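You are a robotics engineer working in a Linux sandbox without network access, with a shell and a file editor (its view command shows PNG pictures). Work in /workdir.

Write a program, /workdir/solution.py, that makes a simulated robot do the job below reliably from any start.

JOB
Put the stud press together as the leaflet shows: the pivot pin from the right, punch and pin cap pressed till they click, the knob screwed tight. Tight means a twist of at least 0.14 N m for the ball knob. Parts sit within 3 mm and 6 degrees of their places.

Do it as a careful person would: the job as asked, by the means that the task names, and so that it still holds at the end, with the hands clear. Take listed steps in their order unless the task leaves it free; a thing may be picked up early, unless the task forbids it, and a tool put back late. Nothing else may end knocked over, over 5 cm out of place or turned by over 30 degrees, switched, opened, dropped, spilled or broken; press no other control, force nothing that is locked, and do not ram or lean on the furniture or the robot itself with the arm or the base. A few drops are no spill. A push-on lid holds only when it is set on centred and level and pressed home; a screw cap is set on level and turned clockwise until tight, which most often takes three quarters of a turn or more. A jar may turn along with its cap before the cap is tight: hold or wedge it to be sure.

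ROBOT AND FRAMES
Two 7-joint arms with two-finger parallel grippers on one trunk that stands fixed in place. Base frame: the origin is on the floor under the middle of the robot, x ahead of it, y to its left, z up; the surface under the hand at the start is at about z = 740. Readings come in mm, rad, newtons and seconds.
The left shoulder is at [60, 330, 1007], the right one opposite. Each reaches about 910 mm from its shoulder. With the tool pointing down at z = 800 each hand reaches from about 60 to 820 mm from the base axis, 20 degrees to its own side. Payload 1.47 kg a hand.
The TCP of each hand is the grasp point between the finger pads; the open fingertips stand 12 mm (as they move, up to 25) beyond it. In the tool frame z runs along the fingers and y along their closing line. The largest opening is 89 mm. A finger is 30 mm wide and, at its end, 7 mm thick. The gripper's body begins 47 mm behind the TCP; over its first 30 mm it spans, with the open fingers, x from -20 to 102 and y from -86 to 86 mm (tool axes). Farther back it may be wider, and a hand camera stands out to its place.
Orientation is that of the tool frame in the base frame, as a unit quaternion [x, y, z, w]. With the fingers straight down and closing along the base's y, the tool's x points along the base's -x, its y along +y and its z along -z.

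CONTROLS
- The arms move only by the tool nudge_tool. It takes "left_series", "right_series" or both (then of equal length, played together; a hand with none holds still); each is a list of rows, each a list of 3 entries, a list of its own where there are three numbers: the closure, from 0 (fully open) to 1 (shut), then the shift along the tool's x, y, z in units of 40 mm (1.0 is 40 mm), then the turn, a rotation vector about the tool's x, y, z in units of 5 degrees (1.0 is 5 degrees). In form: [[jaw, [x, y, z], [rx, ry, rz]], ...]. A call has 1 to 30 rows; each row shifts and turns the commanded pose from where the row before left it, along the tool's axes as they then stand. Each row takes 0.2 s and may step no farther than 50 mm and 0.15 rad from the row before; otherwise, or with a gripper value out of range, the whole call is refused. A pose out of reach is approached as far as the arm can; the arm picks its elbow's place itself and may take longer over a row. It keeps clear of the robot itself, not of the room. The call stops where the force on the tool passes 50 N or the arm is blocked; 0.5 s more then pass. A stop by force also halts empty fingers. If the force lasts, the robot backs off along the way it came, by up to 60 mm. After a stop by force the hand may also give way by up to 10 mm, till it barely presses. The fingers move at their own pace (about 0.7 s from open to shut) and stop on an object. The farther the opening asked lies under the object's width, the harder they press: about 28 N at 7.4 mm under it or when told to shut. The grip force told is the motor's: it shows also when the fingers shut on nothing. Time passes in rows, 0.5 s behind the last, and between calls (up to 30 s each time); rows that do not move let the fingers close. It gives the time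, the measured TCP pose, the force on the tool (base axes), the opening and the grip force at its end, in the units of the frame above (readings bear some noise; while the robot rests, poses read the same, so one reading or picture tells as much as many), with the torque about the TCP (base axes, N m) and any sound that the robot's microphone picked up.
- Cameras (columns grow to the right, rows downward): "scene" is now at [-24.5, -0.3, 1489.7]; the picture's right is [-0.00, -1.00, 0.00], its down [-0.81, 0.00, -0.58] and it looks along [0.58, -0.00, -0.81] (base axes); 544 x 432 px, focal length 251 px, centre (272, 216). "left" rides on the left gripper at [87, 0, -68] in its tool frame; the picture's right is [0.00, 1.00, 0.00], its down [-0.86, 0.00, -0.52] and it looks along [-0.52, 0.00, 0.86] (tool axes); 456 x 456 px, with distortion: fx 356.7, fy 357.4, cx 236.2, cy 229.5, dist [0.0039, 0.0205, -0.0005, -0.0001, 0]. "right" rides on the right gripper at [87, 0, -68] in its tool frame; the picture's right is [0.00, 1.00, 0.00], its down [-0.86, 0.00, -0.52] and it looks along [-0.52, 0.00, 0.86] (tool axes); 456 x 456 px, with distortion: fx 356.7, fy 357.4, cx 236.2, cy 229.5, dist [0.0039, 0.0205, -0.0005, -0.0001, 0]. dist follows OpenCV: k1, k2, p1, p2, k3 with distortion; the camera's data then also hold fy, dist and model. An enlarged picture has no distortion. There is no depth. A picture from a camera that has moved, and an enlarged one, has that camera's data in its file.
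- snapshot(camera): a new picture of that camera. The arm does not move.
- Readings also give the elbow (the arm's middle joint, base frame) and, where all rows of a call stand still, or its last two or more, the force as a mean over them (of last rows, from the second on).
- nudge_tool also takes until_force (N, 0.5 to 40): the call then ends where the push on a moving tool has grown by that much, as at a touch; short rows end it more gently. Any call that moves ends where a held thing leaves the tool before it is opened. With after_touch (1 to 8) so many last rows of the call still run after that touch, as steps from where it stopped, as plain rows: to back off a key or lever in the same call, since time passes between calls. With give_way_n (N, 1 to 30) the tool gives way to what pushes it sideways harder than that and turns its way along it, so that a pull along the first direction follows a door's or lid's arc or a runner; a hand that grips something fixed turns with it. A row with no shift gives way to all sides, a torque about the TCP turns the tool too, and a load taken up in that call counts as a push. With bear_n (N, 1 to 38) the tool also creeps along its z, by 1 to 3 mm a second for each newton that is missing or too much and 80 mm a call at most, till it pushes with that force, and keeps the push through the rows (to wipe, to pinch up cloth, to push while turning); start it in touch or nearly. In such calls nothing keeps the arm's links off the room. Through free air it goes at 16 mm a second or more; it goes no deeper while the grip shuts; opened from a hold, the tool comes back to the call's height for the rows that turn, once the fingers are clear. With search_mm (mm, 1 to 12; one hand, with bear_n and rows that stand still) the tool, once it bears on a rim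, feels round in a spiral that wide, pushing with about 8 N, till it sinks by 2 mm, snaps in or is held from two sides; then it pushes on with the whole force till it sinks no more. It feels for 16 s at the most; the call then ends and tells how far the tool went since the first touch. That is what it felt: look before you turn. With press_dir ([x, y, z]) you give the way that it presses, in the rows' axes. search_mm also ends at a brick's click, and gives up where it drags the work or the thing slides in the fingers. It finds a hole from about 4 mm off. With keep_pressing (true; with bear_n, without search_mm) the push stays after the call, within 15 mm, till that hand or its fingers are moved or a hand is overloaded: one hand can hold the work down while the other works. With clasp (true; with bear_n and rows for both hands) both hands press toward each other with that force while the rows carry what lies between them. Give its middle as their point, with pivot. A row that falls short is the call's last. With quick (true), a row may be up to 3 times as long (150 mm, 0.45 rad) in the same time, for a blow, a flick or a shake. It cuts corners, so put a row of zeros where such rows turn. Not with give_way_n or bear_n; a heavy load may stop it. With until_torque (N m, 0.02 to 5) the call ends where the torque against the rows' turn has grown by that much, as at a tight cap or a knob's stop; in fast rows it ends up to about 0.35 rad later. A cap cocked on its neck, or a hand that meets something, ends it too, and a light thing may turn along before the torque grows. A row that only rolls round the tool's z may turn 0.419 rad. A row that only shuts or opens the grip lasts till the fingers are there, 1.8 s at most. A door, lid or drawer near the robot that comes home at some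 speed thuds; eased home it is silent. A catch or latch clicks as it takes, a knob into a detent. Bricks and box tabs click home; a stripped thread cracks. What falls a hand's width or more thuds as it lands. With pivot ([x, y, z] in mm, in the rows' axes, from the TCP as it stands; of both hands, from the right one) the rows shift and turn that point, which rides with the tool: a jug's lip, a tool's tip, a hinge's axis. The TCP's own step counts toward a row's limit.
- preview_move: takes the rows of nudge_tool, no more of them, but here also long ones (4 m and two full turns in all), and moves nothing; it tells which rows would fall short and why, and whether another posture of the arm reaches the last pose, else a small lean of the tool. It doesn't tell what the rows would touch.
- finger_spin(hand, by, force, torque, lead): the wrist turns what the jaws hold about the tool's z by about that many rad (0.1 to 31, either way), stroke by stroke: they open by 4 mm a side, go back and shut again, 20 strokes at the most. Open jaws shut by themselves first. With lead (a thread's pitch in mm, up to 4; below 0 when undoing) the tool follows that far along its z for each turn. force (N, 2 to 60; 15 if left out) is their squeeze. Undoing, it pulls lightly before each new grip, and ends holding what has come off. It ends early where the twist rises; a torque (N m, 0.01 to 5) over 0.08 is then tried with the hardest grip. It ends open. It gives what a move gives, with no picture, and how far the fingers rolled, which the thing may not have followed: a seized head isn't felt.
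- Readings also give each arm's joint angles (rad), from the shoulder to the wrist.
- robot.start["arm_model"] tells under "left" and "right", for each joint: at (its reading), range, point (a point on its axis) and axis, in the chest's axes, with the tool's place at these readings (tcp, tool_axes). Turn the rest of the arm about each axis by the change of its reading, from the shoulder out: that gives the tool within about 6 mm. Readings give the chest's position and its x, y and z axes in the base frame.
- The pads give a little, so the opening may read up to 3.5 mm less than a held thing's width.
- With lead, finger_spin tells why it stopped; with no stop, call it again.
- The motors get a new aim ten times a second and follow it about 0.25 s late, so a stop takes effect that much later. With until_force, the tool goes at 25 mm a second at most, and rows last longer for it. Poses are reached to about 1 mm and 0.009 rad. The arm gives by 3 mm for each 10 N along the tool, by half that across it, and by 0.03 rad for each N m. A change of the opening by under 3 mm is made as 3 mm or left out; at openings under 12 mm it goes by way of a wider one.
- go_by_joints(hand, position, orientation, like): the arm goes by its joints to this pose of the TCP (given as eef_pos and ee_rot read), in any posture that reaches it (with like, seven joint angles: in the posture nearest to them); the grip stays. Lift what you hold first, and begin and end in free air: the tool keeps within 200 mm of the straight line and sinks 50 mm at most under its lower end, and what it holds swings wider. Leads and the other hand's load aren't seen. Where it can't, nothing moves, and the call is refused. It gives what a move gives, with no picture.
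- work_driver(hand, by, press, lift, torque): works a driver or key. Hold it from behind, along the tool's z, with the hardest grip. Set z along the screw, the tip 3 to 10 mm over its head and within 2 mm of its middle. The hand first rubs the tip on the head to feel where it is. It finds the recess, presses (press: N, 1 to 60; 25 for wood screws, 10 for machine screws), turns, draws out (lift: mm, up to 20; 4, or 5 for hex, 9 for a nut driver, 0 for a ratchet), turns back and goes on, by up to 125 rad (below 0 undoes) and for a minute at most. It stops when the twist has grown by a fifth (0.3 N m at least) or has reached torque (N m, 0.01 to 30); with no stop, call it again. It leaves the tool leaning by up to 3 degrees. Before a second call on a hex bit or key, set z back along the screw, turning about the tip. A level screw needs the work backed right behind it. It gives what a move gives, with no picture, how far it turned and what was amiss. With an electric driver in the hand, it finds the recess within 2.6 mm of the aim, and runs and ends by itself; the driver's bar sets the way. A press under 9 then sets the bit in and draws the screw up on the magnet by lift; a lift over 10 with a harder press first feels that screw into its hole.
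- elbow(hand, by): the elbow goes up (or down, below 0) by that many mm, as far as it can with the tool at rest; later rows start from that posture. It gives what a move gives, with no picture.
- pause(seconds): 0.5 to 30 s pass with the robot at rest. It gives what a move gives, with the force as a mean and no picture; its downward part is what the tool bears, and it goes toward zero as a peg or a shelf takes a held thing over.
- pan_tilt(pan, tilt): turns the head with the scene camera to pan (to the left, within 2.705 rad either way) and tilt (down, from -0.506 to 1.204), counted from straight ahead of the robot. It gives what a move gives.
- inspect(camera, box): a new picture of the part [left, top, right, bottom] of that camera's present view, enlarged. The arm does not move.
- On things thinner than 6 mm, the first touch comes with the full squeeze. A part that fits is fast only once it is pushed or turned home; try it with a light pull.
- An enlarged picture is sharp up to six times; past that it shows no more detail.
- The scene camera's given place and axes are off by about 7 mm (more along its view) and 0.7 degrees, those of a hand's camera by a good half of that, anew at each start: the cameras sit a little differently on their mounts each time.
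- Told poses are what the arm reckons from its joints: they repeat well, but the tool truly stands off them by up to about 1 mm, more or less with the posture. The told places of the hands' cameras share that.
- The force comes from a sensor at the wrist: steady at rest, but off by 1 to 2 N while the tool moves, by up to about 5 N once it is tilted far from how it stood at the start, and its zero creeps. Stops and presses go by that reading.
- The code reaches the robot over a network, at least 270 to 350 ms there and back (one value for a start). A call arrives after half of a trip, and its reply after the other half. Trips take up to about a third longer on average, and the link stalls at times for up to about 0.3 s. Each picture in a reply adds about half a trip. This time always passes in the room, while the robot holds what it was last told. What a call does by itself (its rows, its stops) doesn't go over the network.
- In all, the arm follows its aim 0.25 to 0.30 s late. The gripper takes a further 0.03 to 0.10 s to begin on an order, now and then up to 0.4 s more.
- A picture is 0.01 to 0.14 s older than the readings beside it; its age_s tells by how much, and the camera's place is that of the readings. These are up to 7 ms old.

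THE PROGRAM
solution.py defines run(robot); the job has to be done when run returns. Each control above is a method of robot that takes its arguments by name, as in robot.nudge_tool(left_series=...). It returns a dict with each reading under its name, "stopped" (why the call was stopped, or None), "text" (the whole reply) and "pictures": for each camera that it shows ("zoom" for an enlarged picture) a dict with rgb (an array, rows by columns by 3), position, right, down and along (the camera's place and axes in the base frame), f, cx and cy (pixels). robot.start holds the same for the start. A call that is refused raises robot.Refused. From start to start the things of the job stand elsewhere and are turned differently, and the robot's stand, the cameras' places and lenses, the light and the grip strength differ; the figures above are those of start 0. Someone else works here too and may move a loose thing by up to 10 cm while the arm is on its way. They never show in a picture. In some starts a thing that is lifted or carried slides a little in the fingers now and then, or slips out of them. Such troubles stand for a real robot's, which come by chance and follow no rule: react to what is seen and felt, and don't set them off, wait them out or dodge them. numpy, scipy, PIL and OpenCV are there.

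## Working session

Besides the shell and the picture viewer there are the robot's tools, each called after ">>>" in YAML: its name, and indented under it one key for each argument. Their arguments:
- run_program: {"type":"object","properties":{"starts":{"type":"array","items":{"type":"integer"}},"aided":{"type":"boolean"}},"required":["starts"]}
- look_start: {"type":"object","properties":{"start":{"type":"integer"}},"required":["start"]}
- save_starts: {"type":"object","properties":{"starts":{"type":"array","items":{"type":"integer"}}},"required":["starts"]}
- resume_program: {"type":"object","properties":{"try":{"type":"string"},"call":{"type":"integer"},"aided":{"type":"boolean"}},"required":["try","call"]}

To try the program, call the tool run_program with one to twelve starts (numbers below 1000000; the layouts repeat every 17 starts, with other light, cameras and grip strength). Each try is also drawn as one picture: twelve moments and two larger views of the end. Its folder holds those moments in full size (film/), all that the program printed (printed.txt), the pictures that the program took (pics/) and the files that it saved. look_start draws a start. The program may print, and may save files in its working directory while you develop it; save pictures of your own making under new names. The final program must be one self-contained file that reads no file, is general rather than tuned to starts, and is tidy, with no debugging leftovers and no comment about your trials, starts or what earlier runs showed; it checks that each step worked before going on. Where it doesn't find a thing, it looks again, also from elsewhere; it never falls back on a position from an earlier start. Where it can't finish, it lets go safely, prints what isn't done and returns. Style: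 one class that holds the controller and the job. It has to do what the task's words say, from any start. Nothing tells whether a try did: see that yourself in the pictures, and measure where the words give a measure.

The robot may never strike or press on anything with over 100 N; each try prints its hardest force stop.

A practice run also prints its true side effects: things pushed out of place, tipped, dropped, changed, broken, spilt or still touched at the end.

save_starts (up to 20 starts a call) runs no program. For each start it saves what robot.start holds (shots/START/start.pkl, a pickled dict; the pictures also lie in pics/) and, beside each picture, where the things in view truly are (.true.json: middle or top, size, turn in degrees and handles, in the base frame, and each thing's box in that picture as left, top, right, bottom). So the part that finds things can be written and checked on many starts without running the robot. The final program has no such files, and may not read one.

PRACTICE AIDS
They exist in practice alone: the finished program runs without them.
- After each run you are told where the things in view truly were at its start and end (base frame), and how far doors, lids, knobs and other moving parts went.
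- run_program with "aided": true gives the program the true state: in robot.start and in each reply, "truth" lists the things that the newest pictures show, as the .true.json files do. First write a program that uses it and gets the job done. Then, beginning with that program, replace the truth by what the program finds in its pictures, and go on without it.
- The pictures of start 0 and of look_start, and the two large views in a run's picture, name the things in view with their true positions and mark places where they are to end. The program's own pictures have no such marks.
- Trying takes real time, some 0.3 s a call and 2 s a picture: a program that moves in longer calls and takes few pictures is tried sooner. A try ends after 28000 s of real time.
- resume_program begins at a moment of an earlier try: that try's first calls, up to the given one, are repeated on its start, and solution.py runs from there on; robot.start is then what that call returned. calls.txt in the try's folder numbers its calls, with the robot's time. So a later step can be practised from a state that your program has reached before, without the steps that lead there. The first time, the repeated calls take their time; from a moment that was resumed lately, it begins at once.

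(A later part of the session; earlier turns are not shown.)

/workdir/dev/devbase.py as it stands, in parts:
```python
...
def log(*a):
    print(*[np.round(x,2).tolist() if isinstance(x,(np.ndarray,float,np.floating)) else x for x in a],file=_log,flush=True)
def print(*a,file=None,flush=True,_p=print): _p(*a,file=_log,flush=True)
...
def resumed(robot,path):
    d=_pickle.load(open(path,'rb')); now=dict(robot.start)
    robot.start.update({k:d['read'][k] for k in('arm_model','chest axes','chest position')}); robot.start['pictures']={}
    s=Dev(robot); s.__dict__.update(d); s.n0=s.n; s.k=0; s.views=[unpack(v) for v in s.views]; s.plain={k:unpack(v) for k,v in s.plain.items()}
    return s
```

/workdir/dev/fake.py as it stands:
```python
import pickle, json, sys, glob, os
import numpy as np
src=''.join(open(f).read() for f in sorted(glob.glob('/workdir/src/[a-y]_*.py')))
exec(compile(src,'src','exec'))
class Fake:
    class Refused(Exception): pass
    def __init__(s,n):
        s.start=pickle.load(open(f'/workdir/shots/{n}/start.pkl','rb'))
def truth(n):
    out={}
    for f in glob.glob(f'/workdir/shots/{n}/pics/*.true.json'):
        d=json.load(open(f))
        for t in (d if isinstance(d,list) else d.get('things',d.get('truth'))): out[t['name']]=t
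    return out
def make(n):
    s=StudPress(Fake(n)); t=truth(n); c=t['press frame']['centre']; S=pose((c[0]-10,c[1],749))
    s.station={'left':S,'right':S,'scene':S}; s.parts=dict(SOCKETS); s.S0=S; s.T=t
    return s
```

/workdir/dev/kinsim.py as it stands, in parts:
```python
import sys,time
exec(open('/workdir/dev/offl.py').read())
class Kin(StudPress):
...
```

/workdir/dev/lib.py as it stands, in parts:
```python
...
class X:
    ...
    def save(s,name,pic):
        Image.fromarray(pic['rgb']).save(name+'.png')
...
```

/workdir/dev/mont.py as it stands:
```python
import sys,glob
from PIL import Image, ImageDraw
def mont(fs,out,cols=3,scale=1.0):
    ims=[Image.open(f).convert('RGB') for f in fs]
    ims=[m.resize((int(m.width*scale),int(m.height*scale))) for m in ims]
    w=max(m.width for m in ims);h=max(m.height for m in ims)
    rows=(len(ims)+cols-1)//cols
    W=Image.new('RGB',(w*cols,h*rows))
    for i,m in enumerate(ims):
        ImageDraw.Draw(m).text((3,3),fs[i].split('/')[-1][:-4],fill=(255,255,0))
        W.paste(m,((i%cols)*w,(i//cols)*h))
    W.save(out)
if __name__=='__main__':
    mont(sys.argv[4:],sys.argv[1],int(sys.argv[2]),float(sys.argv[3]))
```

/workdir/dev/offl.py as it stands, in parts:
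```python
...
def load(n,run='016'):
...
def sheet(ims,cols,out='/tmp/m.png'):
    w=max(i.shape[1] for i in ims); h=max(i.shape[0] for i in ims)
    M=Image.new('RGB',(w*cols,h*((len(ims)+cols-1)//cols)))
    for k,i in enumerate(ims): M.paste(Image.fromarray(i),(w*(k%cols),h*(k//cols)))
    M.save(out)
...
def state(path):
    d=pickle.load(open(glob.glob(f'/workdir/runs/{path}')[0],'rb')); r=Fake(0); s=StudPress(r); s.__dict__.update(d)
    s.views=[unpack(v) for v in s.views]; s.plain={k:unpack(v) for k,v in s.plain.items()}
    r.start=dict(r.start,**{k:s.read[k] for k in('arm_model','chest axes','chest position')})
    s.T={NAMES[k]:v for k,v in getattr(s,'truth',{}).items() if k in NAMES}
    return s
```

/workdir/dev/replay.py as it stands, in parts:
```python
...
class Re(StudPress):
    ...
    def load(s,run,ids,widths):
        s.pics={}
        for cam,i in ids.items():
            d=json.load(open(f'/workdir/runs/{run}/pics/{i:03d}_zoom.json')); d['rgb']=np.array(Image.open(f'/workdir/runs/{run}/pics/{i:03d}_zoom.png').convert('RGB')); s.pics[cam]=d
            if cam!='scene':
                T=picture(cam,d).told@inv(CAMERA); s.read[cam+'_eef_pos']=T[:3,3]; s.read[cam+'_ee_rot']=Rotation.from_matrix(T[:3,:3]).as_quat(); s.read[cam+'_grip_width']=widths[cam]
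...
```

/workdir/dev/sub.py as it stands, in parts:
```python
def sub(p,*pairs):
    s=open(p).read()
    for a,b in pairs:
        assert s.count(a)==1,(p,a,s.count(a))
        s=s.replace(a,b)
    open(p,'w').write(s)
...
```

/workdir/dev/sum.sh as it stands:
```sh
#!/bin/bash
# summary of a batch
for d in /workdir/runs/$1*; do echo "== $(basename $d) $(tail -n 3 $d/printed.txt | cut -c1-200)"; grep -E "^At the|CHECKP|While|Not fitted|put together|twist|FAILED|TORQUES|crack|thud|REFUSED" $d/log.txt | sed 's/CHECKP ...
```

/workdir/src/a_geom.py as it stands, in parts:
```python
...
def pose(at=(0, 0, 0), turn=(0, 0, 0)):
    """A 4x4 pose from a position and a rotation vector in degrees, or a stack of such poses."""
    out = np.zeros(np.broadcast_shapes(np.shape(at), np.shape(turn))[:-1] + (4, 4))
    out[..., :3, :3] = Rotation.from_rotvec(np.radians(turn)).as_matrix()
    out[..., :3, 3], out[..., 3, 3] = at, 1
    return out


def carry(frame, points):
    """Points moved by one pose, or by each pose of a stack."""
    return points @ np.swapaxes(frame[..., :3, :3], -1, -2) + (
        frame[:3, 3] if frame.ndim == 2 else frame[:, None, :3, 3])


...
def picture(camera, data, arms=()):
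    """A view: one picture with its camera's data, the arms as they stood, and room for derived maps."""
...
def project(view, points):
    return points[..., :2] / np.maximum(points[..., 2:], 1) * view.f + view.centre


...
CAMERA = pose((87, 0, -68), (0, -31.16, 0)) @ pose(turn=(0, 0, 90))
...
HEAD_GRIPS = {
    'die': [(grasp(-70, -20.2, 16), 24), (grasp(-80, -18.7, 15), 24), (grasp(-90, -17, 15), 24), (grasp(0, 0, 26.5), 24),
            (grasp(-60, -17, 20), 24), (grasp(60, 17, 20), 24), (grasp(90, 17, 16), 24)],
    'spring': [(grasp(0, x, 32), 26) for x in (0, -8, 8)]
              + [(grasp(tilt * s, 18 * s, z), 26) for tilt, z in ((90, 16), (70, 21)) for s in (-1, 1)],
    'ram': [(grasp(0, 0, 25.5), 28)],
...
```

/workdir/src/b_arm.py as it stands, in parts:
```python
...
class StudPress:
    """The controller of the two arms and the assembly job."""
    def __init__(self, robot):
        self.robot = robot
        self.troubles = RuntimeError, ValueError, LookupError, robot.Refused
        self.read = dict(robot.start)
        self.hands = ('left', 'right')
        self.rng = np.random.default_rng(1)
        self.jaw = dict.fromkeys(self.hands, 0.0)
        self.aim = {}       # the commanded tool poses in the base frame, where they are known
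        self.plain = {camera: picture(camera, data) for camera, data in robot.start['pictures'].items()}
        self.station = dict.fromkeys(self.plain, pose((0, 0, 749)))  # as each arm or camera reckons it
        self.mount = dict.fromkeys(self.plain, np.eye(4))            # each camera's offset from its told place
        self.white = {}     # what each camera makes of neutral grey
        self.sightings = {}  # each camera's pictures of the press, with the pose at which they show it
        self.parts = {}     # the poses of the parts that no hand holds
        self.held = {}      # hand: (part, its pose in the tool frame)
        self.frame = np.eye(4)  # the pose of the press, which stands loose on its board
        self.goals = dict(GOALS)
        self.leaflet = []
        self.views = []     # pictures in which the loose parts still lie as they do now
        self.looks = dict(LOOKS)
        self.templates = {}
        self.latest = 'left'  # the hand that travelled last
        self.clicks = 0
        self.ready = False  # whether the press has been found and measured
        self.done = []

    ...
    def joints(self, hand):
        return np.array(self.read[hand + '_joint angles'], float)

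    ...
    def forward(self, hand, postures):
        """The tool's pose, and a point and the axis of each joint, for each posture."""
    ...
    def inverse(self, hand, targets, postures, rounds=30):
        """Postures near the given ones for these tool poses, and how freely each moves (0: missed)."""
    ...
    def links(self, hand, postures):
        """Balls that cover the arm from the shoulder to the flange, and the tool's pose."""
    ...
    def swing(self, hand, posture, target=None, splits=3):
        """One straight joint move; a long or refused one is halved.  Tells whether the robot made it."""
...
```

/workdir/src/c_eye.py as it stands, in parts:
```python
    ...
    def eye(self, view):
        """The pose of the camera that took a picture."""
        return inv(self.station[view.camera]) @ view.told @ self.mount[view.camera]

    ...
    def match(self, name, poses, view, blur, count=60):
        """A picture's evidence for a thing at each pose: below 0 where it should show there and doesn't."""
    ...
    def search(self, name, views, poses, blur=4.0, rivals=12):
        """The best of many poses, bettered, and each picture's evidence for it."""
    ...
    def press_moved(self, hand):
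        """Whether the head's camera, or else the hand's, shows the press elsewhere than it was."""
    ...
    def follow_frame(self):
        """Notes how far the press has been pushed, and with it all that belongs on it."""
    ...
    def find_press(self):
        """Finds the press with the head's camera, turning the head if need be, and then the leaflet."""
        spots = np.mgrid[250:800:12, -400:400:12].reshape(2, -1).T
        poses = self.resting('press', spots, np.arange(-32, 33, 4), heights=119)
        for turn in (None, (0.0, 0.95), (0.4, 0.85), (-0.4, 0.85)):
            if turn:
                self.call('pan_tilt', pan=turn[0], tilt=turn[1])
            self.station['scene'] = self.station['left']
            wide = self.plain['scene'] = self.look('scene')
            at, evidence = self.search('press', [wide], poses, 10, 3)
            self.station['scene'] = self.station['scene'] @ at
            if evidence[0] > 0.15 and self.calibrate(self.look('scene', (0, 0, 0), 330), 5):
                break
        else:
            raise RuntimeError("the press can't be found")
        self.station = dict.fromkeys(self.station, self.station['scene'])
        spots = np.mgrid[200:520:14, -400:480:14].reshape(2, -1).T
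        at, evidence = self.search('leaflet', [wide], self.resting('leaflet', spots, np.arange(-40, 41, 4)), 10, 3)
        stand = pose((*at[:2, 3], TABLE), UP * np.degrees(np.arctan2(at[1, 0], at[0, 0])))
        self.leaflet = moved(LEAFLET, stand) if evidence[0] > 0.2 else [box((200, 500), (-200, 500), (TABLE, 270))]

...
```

>>> run_program:
  starts: [69,78,71,79,81]
  aided: true

```text
start 69: the program ran to its end; ended at 1063 s after 525 calls; force stops 0; side effects: none; picture: runs/048_start69/film.png
truly, at the start (base frame, mm): cup die middle [400.0, -185.0, 791.0], turned -90.0 degrees; return spring middle [308.0, 117.0, 762.0], turned -117.0 degrees; press ram middle [399.0, 244.0, 797.0], turned 9.0 degrees; press lever middle [355.0, -98.0, 765.0], turned -108.0 degrees; pivot pin middle [510.0, -185.0, 777.0], turned 90.0 degrees; stud punch middle [455.0, -185.0, 792.0], turned -90.0 degrees; ball knob middle [340.0, 177.0, 768.0], turned -152.0 degrees; folded teal t-shirt middle [435.0, 386.0, 770.0], turned -89.0 degrees; press frame middle [430.0, 10.0, 857.0], turned -90.0 degrees; folded teal t-shirt middle [441.0, 392.0, 750.0], turned -91.0 degrees; press board middle [425.0, 10.0, 765.0], turned -90.0 degrees; yellow t-shirt middle [360.0, -377.0, 766.0], its own corners (two of the hem, then the upper outer ends) [[416.0, -332.0, 760.0], [414.0, -364.0, 745.0], [357.0, -349.0, 745.0], [414.0, -481.0, 745.0]], the middle of its top edge [326.0, -393.0, 748.0], 23% lying open; stud press leaflet middle [785.0, 255.0, 873.0], turned -107.0 degrees
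truly, at the end (base frame, mm): return spring middle [421.0, 6.0, 920.0], turned -135.0 degrees; press ram middle [421.0, 6.0, 895.0], turned 159.0 degrees; press lever middle [376.0, 5.0, 958.0], turned -88.0 degrees; pivot pin middle [460.0, 6.0, 954.0], turned 1.0 degrees; ball knob middle [294.0, 2.0, 980.0], turned -163.0 degrees; yellow t-shirt middle [360.0, -377.0, 766.0], its own corners (two of the hem, then the upper outer ends) [[416.0, -332.0, 760.0], [414.0, -364.0, 745.0], [357.0, -349.0, 745.0], [414.0, -481.0, 745.0]], the middle of its top edge [326.0, -393.0, 748.0], 23% lying open; folded teal t-shirt middle [435.0, 386.0, 770.0], turned -89.0 degrees; folded teal t-shirt middle [441.0, 392.0, 750.0], turned -91.0 degrees; shirt tray middle [470.0, -385.0, 760.0], turned -90.0 degrees; address label middle [533.0, -635.0, 815.0], turned -90.0 degrees; red t-shirt middle [586.0, -377.0, 767.0], its own corners (two of the hem, then the upper outer ends) [[675.0, -358.0, 746.0], [604.0, -299.0, 759.0], [530.0, -290.0, 755.0], [621.0, -479.0, 745.0]], the middle of its top edge [478.0, -345.0, 758.0], 24% lying open

start 78: the program ran to its end; ended at 182 s after 120 calls; force stops 0; side effects: none; picture: runs/048_start78/film.png
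truly, at the start (base frame, mm): cup die middle [450.0, -185.0, 791.0], turned -90.0 degrees; return spring middle [502.0, 187.0, 762.0], turned 178.0 degrees; press ram middle [385.0, 115.0, 797.0], turned 103.0 degrees; press lever middle [477.0, -105.0, 765.0], turned -90.0 degrees; pivot pin middle [560.0, -185.0, 777.0], turned 90.0 degrees; stud punch middle [505.0, -185.0, 792.0], turned -90.0 degrees; pin cap middle [458.0, 190.0, 756.0], turned -12.0 degrees; ball knob middle [468.0, 122.0, 768.0], turned 131.0 degrees; yellow t-shirt middle [410.0, -377.0, 766.0], its own corners (two of the hem, then the upper outer ends) [[466.0, -332.0, 760.0], [464.0, -364.0, 745.0], [407.0, -349.0, 745.0], [464.0, -481.0, 745.0]], the middle of its top edge [376.0, -393.0, 748.0], 23% lying open; press frame middle [480.0, 10.0, 857.0], turned -90.0 degrees; shirt tray middle [520.0, -385.0, 760.0], turned -90.0 degrees; press board middle [475.0, 10.0, 765.0], turned -90.0 degrees; folded teal t-shirt middle [485.0, 386.0, 770.0], turned -89.0 degrees; red t-shirt middle [636.0, -377.0, 767.0], its own corners (two of the hem, then the upper outer ends) [[725.0, -358.0, 746.0], [654.0, -299.0, 759.0], [580.0, -290.0, 755.0], [671.0, -479.0, 745.0]], the middle of its top edge [528.0, -345.0, 758.0], 24% lying open; folded teal t-shirt middle [491.0, 392.0, 750.0], turned -91.0 degrees
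truly, at the end (base frame, mm): cup die middle [450.0, -185.0, 791.0], turned -90.0 degrees; return spring middle [502.0, 187.0, 762.0], turned 178.0 degrees; press ram middle [385.0, 115.0, 797.0], turned 103.0 degrees; press lever middle [477.0, -105.0, 765.0], turned -90.0 degrees; pivot pin middle [560.0, -185.0, 777.0], turned 90.0 degrees; stud punch middle [505.0, -185.0, 792.0], turned -90.0 degrees; pin cap middle [458.0, 190.0, 756.0], turned -12.0 degrees; ball knob middle [468.0, 122.0, 768.0], turned 131.0 degrees; yellow t-shirt middle [410.0, -377.0, 766.0], its own corners (two of the hem, then the upper outer ends) [[466.0, -332.0, 760.0], [464.0, -364.0, 745.0], [407.0, -349.0, 745.0], [464.0, -481.0, 745.0]], the middle of its top edge [376.0, -393.0, 748.0], 23% lying open; folded teal t-shirt middle [485.0, 386.0, 770.0], turned -89.0 degrees; folded teal t-shirt middle [491.0, 392.0, 750.0], turned -91.0 degrees; shirt tray middle [520.0, -385.0, 760.0], turned -90.0 degrees; address label middle [583.0, -635.0, 815.0], turned -90.0 degrees

start 71: the program ran to its end; ended at 1412 s after 762 calls; force stops 0; side effects: none; picture: runs/048_start71/film.png
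truly, at the start (base frame, mm): cup die middle [450.0, -235.0, 791.0], turned -90.0 degrees; return spring middle [347.0, 101.0, 762.0], turned -147.0 degrees; press ram middle [673.0, 196.0, 752.0], turned 105.0 degrees; press lever middle [425.0, -187.0, 765.0], turned 95.0 degrees; pivot pin middle [560.0, -235.0, 777.0], turned 90.0 degrees; stud punch middle [505.0, -235.0, 792.0], turned -90.0 degrees; pin cap middle [430.0, 110.0, 756.0], turned 60.0 degrees; ball knob middle [483.0, 56.0, 768.0], turned -88.0 degrees; press frame middle [480.0, -40.0, 857.0], turned -90.0 degrees; press board middle [475.0, -40.0, 765.0], turned -90.0 degrees; folded teal t-shirt middle [485.0, 336.0, 770.0], turned -89.0 degrees; folded teal t-shirt middle [491.0, 341.0, 750.0], turned -91.0 degrees; yellow t-shirt middle [410.0, -427.0, 766.0], its own corners (two of the hem, then the upper outer ends) [[466.0, -382.0, 760.0], [463.0, -414.0, 745.0], [407.0, -399.0, 745.0], [464.0, -531.0, 745.0]], the middle of its top edge [376.0, -443.0, 748.0], 23% lying open
truly, at the end (base frame, mm): cup die middle [470.0, -40.0, 801.0], turned -60.0 degrees; return spring middle [470.0, -40.0, 920.0], turned -145.0 degrees; press ram middle [470.0, -40.0, 895.0], turned -78.0 degrees; press lever middle [425.0, -194.0, 765.0], turned 91.0 degrees; pivot pin middle [560.0, -235.0, 777.0], turned 90.0 degrees; pin cap middle [430.0, 110.0, 756.0], turned 60.0 degrees; ball knob middle [483.0, 56.0, 768.0], turned -88.0 degrees; yellow t-shirt middle [410.0, -427.0, 766.0], its own corners (two of the hem, then the upper outer ends) [[466.0, -382.0, 760.0], [463.0, -414.0, 745.0], [407.0, -399.0, 745.0], [464.0, -531.0, 745.0]], the middle of its top edge [376.0, -443.0, 748.0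], 23% lying open; folded teal t-shirt middle [485.0, 336.0, 770.0], turned -89.0 degrees

start 79: the program ran to its end; ended at 2031 s after 1111 calls; force stops 0; side effects: none; picture: runs/048_start79/film.png
truly, at the start (base frame, mm): cup die middle [450.0, -235.0, 791.0], turned -90.0 degrees; return spring middle [396.0, 107.0, 762.0], turned -112.0 degrees; press ram middle [675.0, 33.0, 752.0], turned 90.0 degrees; press lever middle [476.0, -155.0, 765.0], turned -90.0 degrees; pivot pin middle [560.0, -235.0, 777.0], turned 90.0 degrees; stud punch middle [505.0, -235.0, 792.0], turned -90.0 degrees; pin cap middle [448.0, 197.0, 756.0], turned -180.0 degrees; ball knob middle [342.0, 114.0, 768.0], turned -85.0 degrees; folded teal t-shirt middle [485.0, 336.0, 770.0], turned -89.0 degrees; press frame middle [480.0, -40.0, 857.0], turned -90.0 degrees; folded teal t-shirt middle [491.0, 341.0, 750.0], turned -91.0 degrees; press board middle [475.0, -40.0, 765.0], turned -90.0 degrees; yellow t-shirt middle [410.0, -427.0, 766.0], its own corners (two of the hem, then the upper outer ends) [[466.0, -382.0, 760.0], [463.0, -414.0, 745.0], [407.0, -399.0, 745.0], [464.0, -531.0, 745.0]], the middle of its top edge [376.0, -443.0, 748.0], 23% lying open
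truly, at the end (base frame, mm): return spring middle [470.0, -41.0, 920.0], turned -133.0 degrees; press ram middle [470.0, -42.0, 895.0], turned -112.0 degrees; press lever middle [424.0, -42.0, 958.0], turned -90.0 degrees; pivot pin middle [508.0, -43.0, 954.0], turned 1.0 degrees; pin cap middle [507.0, -19.0, 954.0], turned -179.0 degrees; ball knob middle [342.0, -42.0, 980.0], turned -97.0 degrees; yellow t-shirt middle [410.0, -427.0, 766.0], its own corners (two of the hem, then the upper outer ends) [[466.0, -382.0, 760.0], [463.0, -414.0, 745.0], [407.0, -399.0, 745.0], [464.0, -531.0, 745.0]], the middle of its top edge [376.0, -443.0, 748.0], 23% lying open; folded teal t-shirt middle [485.0, 336.0, 770.0], turned -89.0 degrees; folded teal t-shirt middle [491.0, 341.0, 750.0], turned -91.0 degrees; shirt tray middle [520.0, -435.0, 760.0], turned -90.0 degrees

start 81: the program ran to its end; ended at 1996 s after 1081 calls; force stops 0; side effects: none; picture: runs/048_start81/film.png
truly, at the start (base frame, mm): cup die middle [450.0, -235.0, 791.0], turned -90.0 degrees; return spring middle [606.0, 110.0, 762.0], turned 57.0 degrees; press ram middle [373.0, -184.0, 797.0], turned 72.0 degrees; press lever middle [513.0, -167.0, 765.0], turned -100.0 degrees; pivot pin middle [560.0, -235.0, 777.0], turned 90.0 degrees; stud punch middle [505.0, -235.0, 792.0], turned -90.0 degrees; pin cap middle [446.0, 133.0, 756.0], turned 144.0 degrees; ball knob middle [320.0, 114.0, 759.0], turned -110.0 degrees; press frame middle [480.0, -40.0, 857.0], turned -90.0 degrees; press board middle [475.0, -40.0, 765.0], turned -90.0 degrees; folded teal t-shirt middle [485.0, 336.0, 770.0], turned -89.0 degrees; folded teal t-shirt middle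 [491.0, 342.0, 750.0], turned -91.0 degrees; stud press leaflet middle [800.0, 257.0, 873.0], turned -106.0 degrees; yellow t-shirt middle [410.0, -427.0, 766.0], its own corners (two of the hem, then the upper outer ends) [[466.0, -382.0, 760.0], [464.0, -414.0, 745.0], [407.0, -399.0, 745.0], [464.0, -531.0, 745.0]], the middle of its top edge [376.0, -443.0, 748.0], 23% lying open
truly, at the end (base frame, mm): return spring middle [471.0, -42.0, 920.0], turned 7.0 degrees; press ram middle [471.0, -42.0, 895.0], turned 123.0 degrees; press lever middle [426.0, -43.0, 958.0], turned -89.0 degrees; pin cap middle [509.0, -19.0, 954.0], turned -179.0 degrees; ball knob middle [344.0, -44.0, 980.0], turned -115.0 degrees; yellow t-shirt middle [410.0, -427.0, 766.0], its own corners (two of the hem, then the upper outer ends) [[466.0, -382.0, 760.0], [464.0, -414.0, 745.0], [407.0, -399.0, 745.0], [464.0, -531.0, 745.0]], the middle of its top edge [376.0, -443.0, 748.0], 23% lying open; folded teal t-shirt middle [485.0, 336.0, 770.0], turned -89.0 degrees; folded teal t-shirt middle [491.0, 342.0, 750.0], turned -91.0 degrees; shirt tray middle [520.0, -435.0, 760.0], turned -90.0 degrees
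truly, parts that move: brown mailer left inner wall turns from 90 (shut) to 0 (open) degrees: 0 at the start, 0 to 0 on the way, 0 at the end
```

```bash
cd /workdir; dev/sum.sh 048; for r in 69 78 71 79 81; do echo "-- $r"; grep "^lead" runs/048_start$r/log.txt | awk '{printf "%s %s/%s; ", substr($2,1,1),$3,$4}' | cut -c1-700; echo; done
```

```text
== 048_start69 
die@94;spring@133;#147REF;#148REF;ram@184;punch@287;lever@368;cap@421;At the knob: the knob is no longer where it was.;#511 spin: the twist at the wrist rose to the torque asked for;twist 0.13 32.8;twist 0.16999999999999998 32.8;twist 0.25 32.8;knob@522;The stud press is put together.; MB  672
== 048_start71 
At the die: the die slipped out.;die@166;At the spring: the spring slipped out.;spring@258;At the ram: the ram slipped out.;At the ram: the left arm can't get to its place.;ram@400;At the punch: the punch slipped out.;punch@537;At the lever: the lever slipped out.;At the lever: no hand can take the lever.;At the lever: no hand can take the lever.;At the lever: no hand can take the lever.;At the lever: no hand can take the lever.;At the lever: no hand can take the lever.;Not fitted: lever, pin, cap, knob.; MB  843
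== 048_start78 
At the press: the press is no longer where it was.;At the press: the press can't be found.;At the press: the press can't be found.;At the press: the press can't be found.;At the press: the press can't be found.;At the press: the press can't be found.;Not fitted: die, spring, ram, punch, lever, pin, cap, knob.; MB 
== 048_start79 
At the die: the die slipped out.;die@162;At the spring: the spring slipped out.;spring@253;At the ram: the ram slipped out.;ram@376;At the punch: the punch slipped out.;punch@515;At the lever: the lever slipped out.;At the lever: the pin slipped out.;lever@748;At the cap: the cap slipped out.;At the cap: the left hand missed the cap.;cap@906;At the knob: the knob slipped out.;At the knob: the knob has turned in the fingers.;At the knob: the knob is no longer where it was.;#1096 spin: the twist at the wrist rose to the torque asked for;twist 0.13 33.6;twist 0.16999999999999998 33.6;twist 0.24 33.6;knob@1107;The stud press is put together.; MB  733
== 048_start81 
At the die: the die slipped out.;die@180;At the spring: the spring slipped out.;spring@278;At the ram: the ram slipped out.;#354REF;ram@390;At the punch: the punch slipped out.;punch@528;At the lever: the lever slipped out.;At the lever: the pin slipped out.;lever@803;At the cap: the cap slipped out.;cap@911;At the knob: the knob is no longer where it was.;At the knob: the knob slipped out.;#1062 spin: the twist at the wrist rose to the torque asked for;twist 0.13 33.6;twist 0.2 33.6;twist 0.25 33.6;knob@1074;The stud press is put together.; MB  729
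-- 69
s 0.32/0.13; s 0.31/0.13; s 0.34/0.13; s 0.33/0.13; s 0.33/0.13; s 0.15/0.06; s 0.01/0.04; r 0.03/0.04; s 0.24/0.09; s 0.18/0.09; s 0.15/0.09; s 0.07/0.05; r 0.07/0.04; s 0.22/0.11; s 0.17/0.11; s 0.26/0.15; s 0.28/0.17; s 0.25/0.13; s 0.29/0.14; s 0.27/0.11; s 0.27/0.11; s 0.27/0.12; s 0.08/0.03; s 0.06/0.03; s 0.01/0.02; l 0.35/0.21; s 0.17/0.09; s 0.11/0.09; r 0.19/0.15; s 0.12/0.07; s 0.15/0.13; r 0.44/0.13; s 0.12/0.07; s 0.23/0.12; s 0.23/0.12; s 0.19/0.11; s 0.23/0.11; s 0.24/0.13; s 0.24/0.11; s 0.24/0.11; s 0.09/0.09; r 0.14/0.06; 

-- 78
s 0.37/0.15; s 0.36/0.16; s 0.08/0.07; l 0.08/0.04; s 0.09/0.38; r 0.09/0.68; 

-- 71
s 0.37/0.13; s 0.37/0.14; s 0.39/0.12; s 0.39/0.12; s 0.39/0.12; s 0.39/0.13; s 0.26/0.04; s 0.38/0.13; s 0.39/0.12; s 0.24/0.04; s 0.32/0.08; s 0.25/0.1; s 0.2/0.11; s 0.38/0.13; s 0.36/0.15; s 0.38/0.15; s 0.38/0.14; s 0.29/0.12; s 0.2/0.14; s 0.35/0.16; s 0.37/0.16; s 0.35/0.13; s 0.37/0.16; s 0.3/0.14; s 0.3/0.13; s 0.38/0.2; s 0.33/0.15; s 0.33/0.15; s 0.33/0.15; s 0.33/0.15; s 0.3/0.13; s 0.3/0.13; s 0.27/0.14; s -0.05/0.0; r 0.04/-0.0; s 0.16/0.03; s 0.13/0.07; s 0.13/0.05; s 0.06/0.03; l 0.4/0.22; s 0.13/0.09; s 0.32/0.15; s 0.34/0.15; s 0.33/0.15; s 0.34/0.16; s 0.32/0.15; s 0.34/0.15; s 0.33/0.15; s 0.34/0.16; s 0.32/0.15; s 0.34/0.15; 

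-- 79
s 0.38/0.15; s 0.37/0.16; s 0.36/0.14; s 0.39/0.15; s 0.38/0.16; s 0.38/0.15; s 0.26/0.09; s 0.38/0.16; s 0.38/0.16; s 0.23/0.09; s 0.26/0.14; s 0.24/0.14; s 0.2/0.11; s 0.37/0.14; s 0.36/0.15; s 0.38/0.15; s 0.37/0.14; s 0.21/0.13; s 0.25/0.11; s 0.35/0.16; s 0.34/0.16; s 0.36/0.15; s 0.35/0.17; s 0.35/0.15; s 0.27/0.12; s 0.28/0.14; s 0.35/0.16; s 0.33/0.15; s 0.32/0.16; s 0.33/0.15; s 0.33/0.15; s 0.3/0.13; s 0.3/0.14; s 0.29/0.15; s 0.06/0.05; r 0.1/0.05; s 0.13/0.05; s 0.07/0.03; s 0.04/0.04; l 0.36/0.2; s -0.01/-0.02; l 0.34/0.17; s 0.08/0.05; s 0.31/0.16; s 0.31/0.16; s 0.07/0.04; l 0.07/0.04; s 0.04/0.08; r 0.24/0.04; s 0.32/0.14; s 0.25/0.1; s 0.04/0.08; r 0.24/0.03; s 0.13/0.11; r 

-- 81
s 0.36/0.14; s 0.36/0.14; s 0.39/0.14; s 0.38/0.14; s 0.38/0.15; s 0.37/0.14; s 0.39/0.14; s 0.39/0.14; s 0.3/0.14; s 0.31/0.16; s 0.33/0.13; s -0.05/0.01; r 0.29/0.04; s -0.08/0.0; r 0.11/0.02; s -0.05/0.0; l 0.22/0.16; s 0.37/0.17; s 0.35/0.16; s 0.37/0.16; s 0.37/0.17; s 0.26/0.13; s 0.25/0.12; s 0.35/0.16; s 0.32/0.16; s 0.35/0.16; s 0.34/0.16; s 0.35/0.18; s 0.34/0.2; s 0.32/0.15; s 0.33/0.15; s 0.33/0.15; s 0.32/0.14; s 0.29/0.13; s 0.29/0.13; s 0.28/0.14; s 0.05/0.05; r 0.05/0.05; s 0.05/0.04; r 0.22/0.11; s 0.07/0.04; s 0.07/0.04; l 0.31/0.21; s 0.07/0.04; s 0.27/0.11; s 0.32/0.15; s 0.32/0.14; s 0.19/0.08; s 0.25/0.09; s 0.35/0.14; s 0.24/0.13; s 0.2/0.08; s 0.13/0.09; s 0.29/0.13; 
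```

```bash
cd /workdir && cat > /tmp/ed.py <<'EOF'
exec(open('/workdir/dev/sub.py').read())
sub('src/c_eye.py',("self.station['scene'] = self.station['left']","self.station['scene'] = BENCH_TOP"))
sub('src/b_arm.py',("dict.fromkeys(self.plain, pose((0, 0, 749)))  #","dict.fromkeys(self.plain, BENCH_TOP)  #"))
sub('src/a_geom.py',("WOOD = ","BENCH_TOP = pose((0, 0, 749))  # stands for the station frame until the press has been found\nWOOD = "))
EOF
python3 /tmp/ed.py; cat > dev/e21.py <<'EOF'
def run(robot):
    s=resumed(robot,'/workdir/runs/048_start69/s_die.pkl'); s.read.update({k:v for k,v in robot.start.items() if k!='pictures'})
    s.done=[]; s.parts.pop('die'); s.held={'right':('die',HEAD_GRIPS['die'][0][0])}; s.jaw={'left':1-12/89,'right':1.0}; s.aim={}
    qb=np.array([0.319,-0.377,0.84,2.52,-1.335,0.841,2.152]); qa=s.joints('right')
    try: s.swing('right',qb)
    except RuntimeError as e: log(e)
    log(s.press_moved('right'))
    s.swing('right',qa); s.follow_frame()
    s.run()
EOF
dev/build.sh dev/e21.py; n=$(grep -n "^lead scene -0.08" runs/048_start81/log.txt | cut -d: -f1); sed -n "$((n-3)),$((n+2))p" runs/048_start81/log.txt | cut -c1-200; head -$n runs/048_start81/log.txt | grep -c inspect; ls runs/048_start81/pics | head -3
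```

```text
lead right 0.29 0.04 [-5  0  0]
#156 t273 go_by r [-36.1, 36.4, 108.8] w 23.5 F [0.0, -0.5, -1.3]  ('dq', 0.02, [1.6, 0.7, -0.5, 1.9, -0.9, 1.3, 2.4]) 
#157 inspect scene
lead scene -0.08 0.0 [-95  75   0]
#158 inspect right
lead right 0.11 0.02 [-5  0  0]
68
000_left.json
000_left.png
000_right.json
```

>>> resume_program:
  try: "044_start69"
  call: 120
  aided: true

```text
start 69: the program ran to its end; ended at 1151 s after 455 calls; force stops 0; side effects: none; picture: runs/049_start69/film.png
truly, at the start (base frame, mm): cup die middle [400.0, -185.0, 791.0], turned -90.0 degrees; return spring middle [308.0, 117.0, 762.0], turned -117.0 degrees; press ram middle [399.0, 244.0, 797.0], turned 9.0 degrees; press lever middle [355.0, -98.0, 765.0], turned -108.0 degrees; pivot pin middle [510.0, -185.0, 777.0], turned 90.0 degrees; stud punch middle [455.0, -185.0, 792.0], turned -90.0 degrees; ball knob middle [340.0, 177.0, 768.0], turned -152.0 degrees; folded teal t-shirt middle [435.0, 386.0, 770.0], turned -89.0 degrees; press frame middle [430.0, 10.0, 857.0], turned -90.0 degrees; folded teal t-shirt middle [441.0, 392.0, 750.0], turned -91.0 degrees; press board middle [425.0, 10.0, 765.0], turned -90.0 degrees; yellow t-shirt middle [360.0, -377.0, 766.0], its own corners (two of the hem, then the upper outer ends) [[416.0, -332.0, 760.0], [414.0, -364.0, 745.0], [357.0, -349.0, 745.0], [414.0, -481.0, 745.0]], the middle of its top edge [326.0, -393.0, 748.0], 23% lying open; stud press leaflet middle [785.0, 255.0, 873.0], turned -107.0 degrees
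truly, at the end (base frame, mm): return spring middle [341.0, 46.0, 920.0], turned -15.0 degrees; press ram middle [341.0, 45.0, 895.0], turned 170.0 degrees; press lever middle [295.0, 45.0, 958.0], turned -90.0 degrees; pin cap middle [379.0, 68.0, 954.0], turned 0.0 degrees; ball knob middle [213.0, 45.0, 980.0], turned -145.0 degrees; yellow t-shirt middle [360.0, -377.0, 766.0], its own corners (two of the hem, then the upper outer ends) [[416.0, -332.0, 760.0], [414.0, -364.0, 745.0], [357.0, -349.0, 745.0], [414.0, -481.0, 745.0]], the middle of its top edge [326.0, -393.0, 748.0], 23% lying open; folded teal t-shirt middle [435.0, 386.0, 770.0], turned -89.0 degrees; folded teal t-shirt middle [441.0, 392.0, 750.0], turned -91.0 degrees; shirt tray middle [470.0, -385.0, 760.0], turned -90.0 degrees; address label middle [533.0, -635.0, 815.0], turned -90.0 degrees; red t-shirt middle [586.0, -377.0, 767.0], its own corners (two of the hem, then the upper outer ends) [[675.0, -358.0, 746.0], [604.0, -299.0, 759.0], [530.0, -290.0, 755.0], [621.0, -479.0, 745.0]], the middle of its top edge [478.0, -345.0, 758.0], 24% lying open
```

```bash
cd /workdir && head -14 runs/049_start69/log.txt | cut -c1-220; dev/sum.sh 049; f=$(ls runs/048_start81/pics/*_zoom.png | sort -V | sed -n 68p); g=$(ls runs/048_start81/pics/*_zoom.png | sort -V | sed -n 69p); python3 dev/mont.py /tmp/m.png 4 0.8 $f $g $(ls runs/049_start69/pics/*_zoom.png | sort -V | head -2)
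```

```text
#95 t228 go_by r [-51.2, -0.3, 267.6] w 24.0 F [-0.5, -0.0, -0.7]  ('dq', 0.0, [0.3, -0.4, 0.8, 2.5, -1.3, 0.8, 2.1]) the right wrist leant on something, up to 16 N
the right arm met something on its way
#96 inspect scene
lead scene 0.01 0.02 [-80  40   0]
#97 inspect right
lead right -0.14 0.08 [-45  15   0]
True
#98 t232 go_by r [-20.1, -239.6, 157.8] w 24.0 F [0.0, 0.1, -1.0]  ('dq', 0.01, [0.9, 0.8, -0.5, 1.5, -0.1, 2.1, 2.6]) 
#99 inspect scene
  M1 frame s at [0.2, 4.5, -0.0] ax [-0.0, 0.0, 1.0] d [0.2, 5.3, -0.0] 0.0 r-f 0.5 ev [-0.11] sh [0.32] ('true', [-70.0, 39.0, 108.0], 0)
#100 inspect scene
#101 inspect scene
  M2 frame s at [-79.8, 38.5, 0.0] ax [0.0, 0.0, 1.0] d [-79.6, 38.3, 0.0] 0.0 r-f 0.4 ev [0.37] sh [0.92] ('true', [-70.0, 39.0, 108.0], 0)
#102 t238 go_by r [-35.8, -239.7, 311.1] w 24.0 F [-0.1, 0.1, -0.8]  ('dq', 0.06, [1.0, 0.3, -0.5, 1.6, -0.3, 2.2, 1.4]) 
== 049_start69 
die@132;spring@176;ram@232;At the punch: no room to fit the punch.;#282REF;punch@345;lever@424;At the cap: no free way for the left arm.;cap@493;#537 spin: the twist at the wrist rose to the torque asked for;twist 0.19 33.6;twist 0.23 33.6;knob@547;The stud press is put together.; MB  205
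```

View /tmp/m.png

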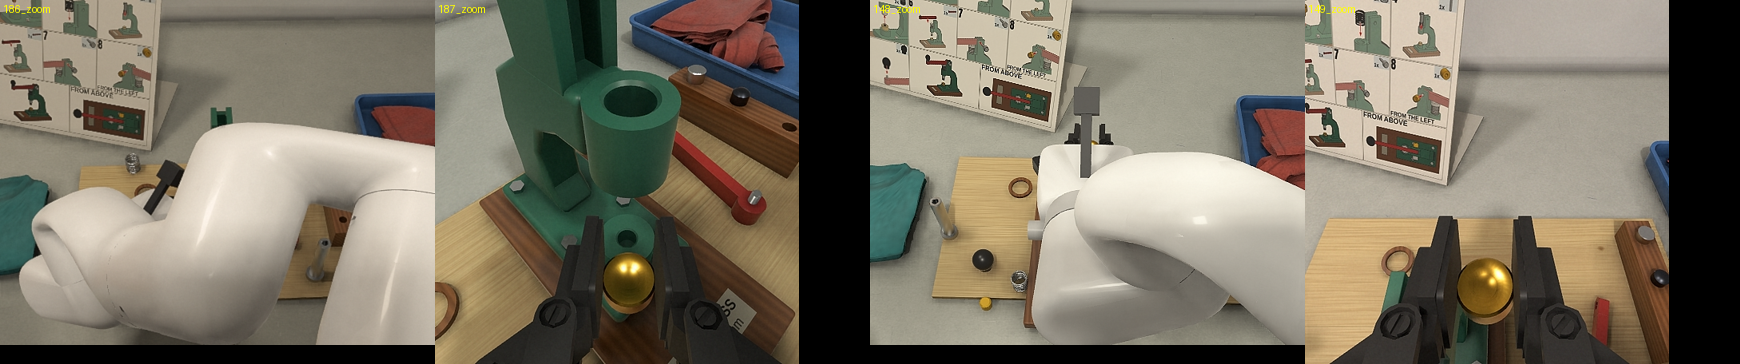

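```bash
cd /workdir && cat > /tmp/ov.py <<'EOF'
exec(open('/workdir/dev/offl.py').read())
run='048_start81'
d=pickle.load(open(f'/workdir/runs/{run}/s_die.pkl','rb')); r=Fake(0); r.start.update({k:d['read'][k] for k in('arm_model','chest axes','chest position')}); s=StudPress(r)
for k in('views','plain'): d.pop(k)
s.__dict__.update(d)
def pic(cam,i):
    d=json.load(open(f'/workdir/runs/{run}/pics/{i:03d}_zoom.json')); d['rgb']=np.array(Image.open(f'/workdir/runs/{run}/pics/{i:03d}_zoom.png').convert('RGB')); return picture(cam,d),d['rgb']
v,rgb=pic('scene',186); h,_=pic('right',187)
T=inv(s.station['right'])@h.told@inv(CAMERA)
q=s.inverse('right',T[None],np.array([[1.6,0.7,-0.5,1.9,-0.9,1.3,2.4]]))[0]; print(q)
b,rad,_=s.links('right',q); im=cv2.resize(rgb,None,fx=2,fy=2); E=inv(s.eye(v))
for c,r_ in zip(carry(E,b[0]),rad):
    u=project(v,c)*2; cv2.circle(im,u.astype(int),int(2*r_*v.f/c[2]),(255,0,0),1)
_,pts,ax=s.forward('right',q)
for k,c in enumerate(carry(E,pts[0])): cv2.putText(im,str(k+1),(project(v,c)*2).astype(int),0,0.8,(0,0,255),2)
print(pts[0].round(),ax[0].round(2))
Image.fromarray(im).save('/tmp/m.png')
EOF
python3 /tmp/ov.py
```

```text
[[ 1.59  0.66 -0.51  1.89 -0.85  1.32  2.4 ]]
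[[-410. -289.  258.]
 [-410. -289.  258.]
 [-413. -110.  489.]
 [-388.  -73.  461.]
 [-223.  150.  246.]
 [-223.  150.  246.]
 [-136.  135.  160.]] [[-0.   -0.    1.  ]
 [-1.   -0.02 -0.  ]
 [-0.01  0.61  0.79]
 [-0.88  0.37 -0.3 ]
 [ 0.45  0.47 -0.76]
 [-0.69 -0.36 -0.63]
 [ 0.66 -0.66 -0.34]]
```

View /tmp/m.png

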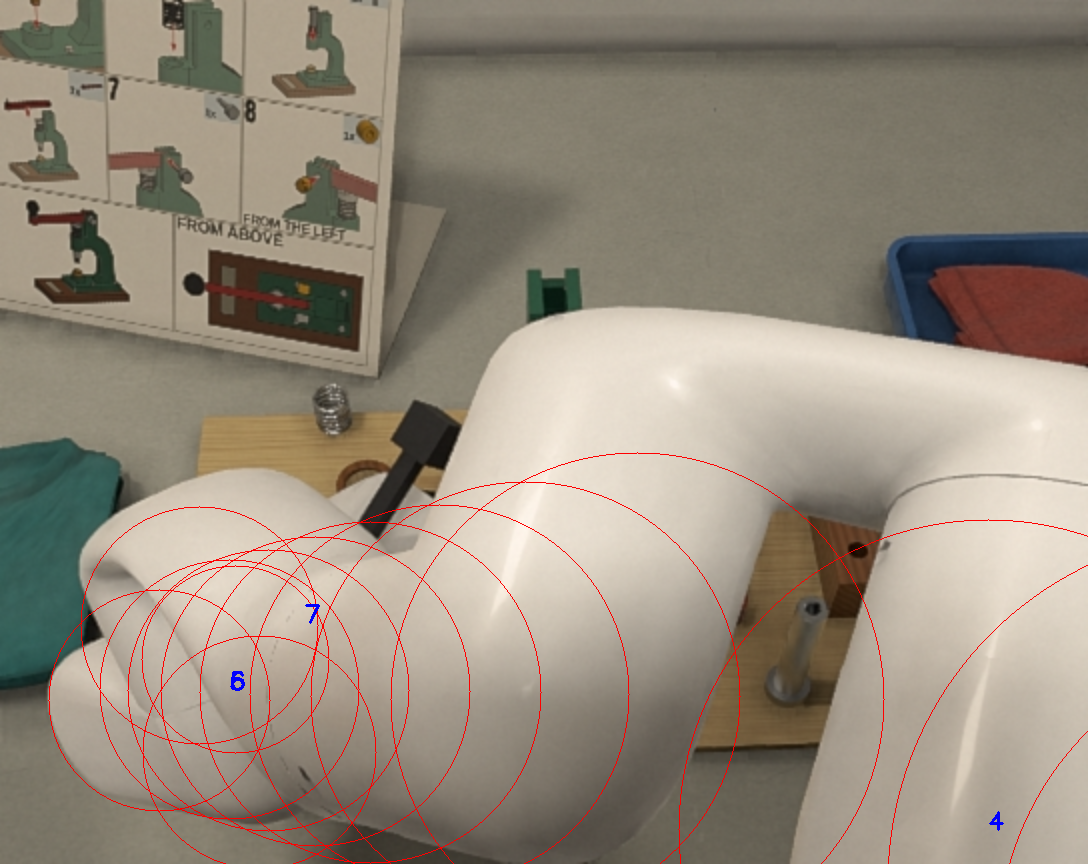

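```bash
cd /workdir && cat > /tmp/ov.py <<'EOF'
exec(open('/workdir/dev/offl.py').read())
import re
def cases(run):
    d=pickle.load(open(f'/workdir/runs/{run}/s_die.pkl','rb')); r=Fake(0); r.start.update({k:d['read'][k] for k in('arm_model','chest axes','chest position')}); s=StudPress(r)
    for k in('views','plain'): d.pop(k)
    s.__dict__.update(d)
    fs=sorted(glob.glob(f'/workdir/runs/{run}/pics/*_zoom.json'),key=lambda f:int(f.split('/')[-1].split('_')[0]))
    def pic(cam,i):
        d=json.load(open(fs[i])); d['rgb']=np.array(Image.open(fs[i][:-4]+'png').convert('RGB')); return picture(cam,d),d['rgb']
    n=0
    for l in open(f'/workdir/runs/{run}/log.txt'):
        if re.match(r'#\d+ inspect',l): n+=1
        m=re.search(r"go_by (.) .*'dq', [\d.]+, (\[.*\])\)",l)
        if m: hand={'l':'left','r':'right'}[m[1]]; q=eval(m[2])
        if l.startswith('lead '+'left') or l.startswith('lead right'):
            v,rgb=pic('scene',n-2); h,_=pic(hand,n-1)
            T=inv(s.station[hand])@h.told@inv(CAMERA)
            yield s,hand,s.inverse(hand,T[None],np.array([q]))[0],v,rgb
def extra(s,hand,q):
    tools,p,a=s.forward(hand,q); p,a=p[0],a[0]; back=tools[0,:3,2]
    elbow,wrist,flange=p[3],p[5],p[6]; fore=a[4]*((wrist-elbow)@a[4])
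    return [(elbow-a[3]*85,48),(wrist-fore*0.72-a[3]*70,48),((elbow+wrist-fore*0.72)/2-a[3]*80,48),((wrist+flange-back*95)/2-a[5]*40,42)]
ims=[]
for run in('048_start81','048_start69'):
  for s,hand,q,v,rgb in list(cases(run))[:5]:
    b,rad,_=s.links(hand,q); im=rgb.copy(); E=inv(s.eye(v))
    for c,r_,col in [(c,r,(255,0,0)) for c,r in zip(b[0],rad)]+[(c,r,(0,0,255)) for c,r in extra(s,hand,q)]:
        c=carry(E,c); u=project(v,c); cv2.circle(im,u.astype(int),int(r_*v.f/c[2]),col,1)
    ims.append(im)
sheet(ims[:9],3)
EOF
python3 /tmp/ov.py
```

```text
(no output)
```

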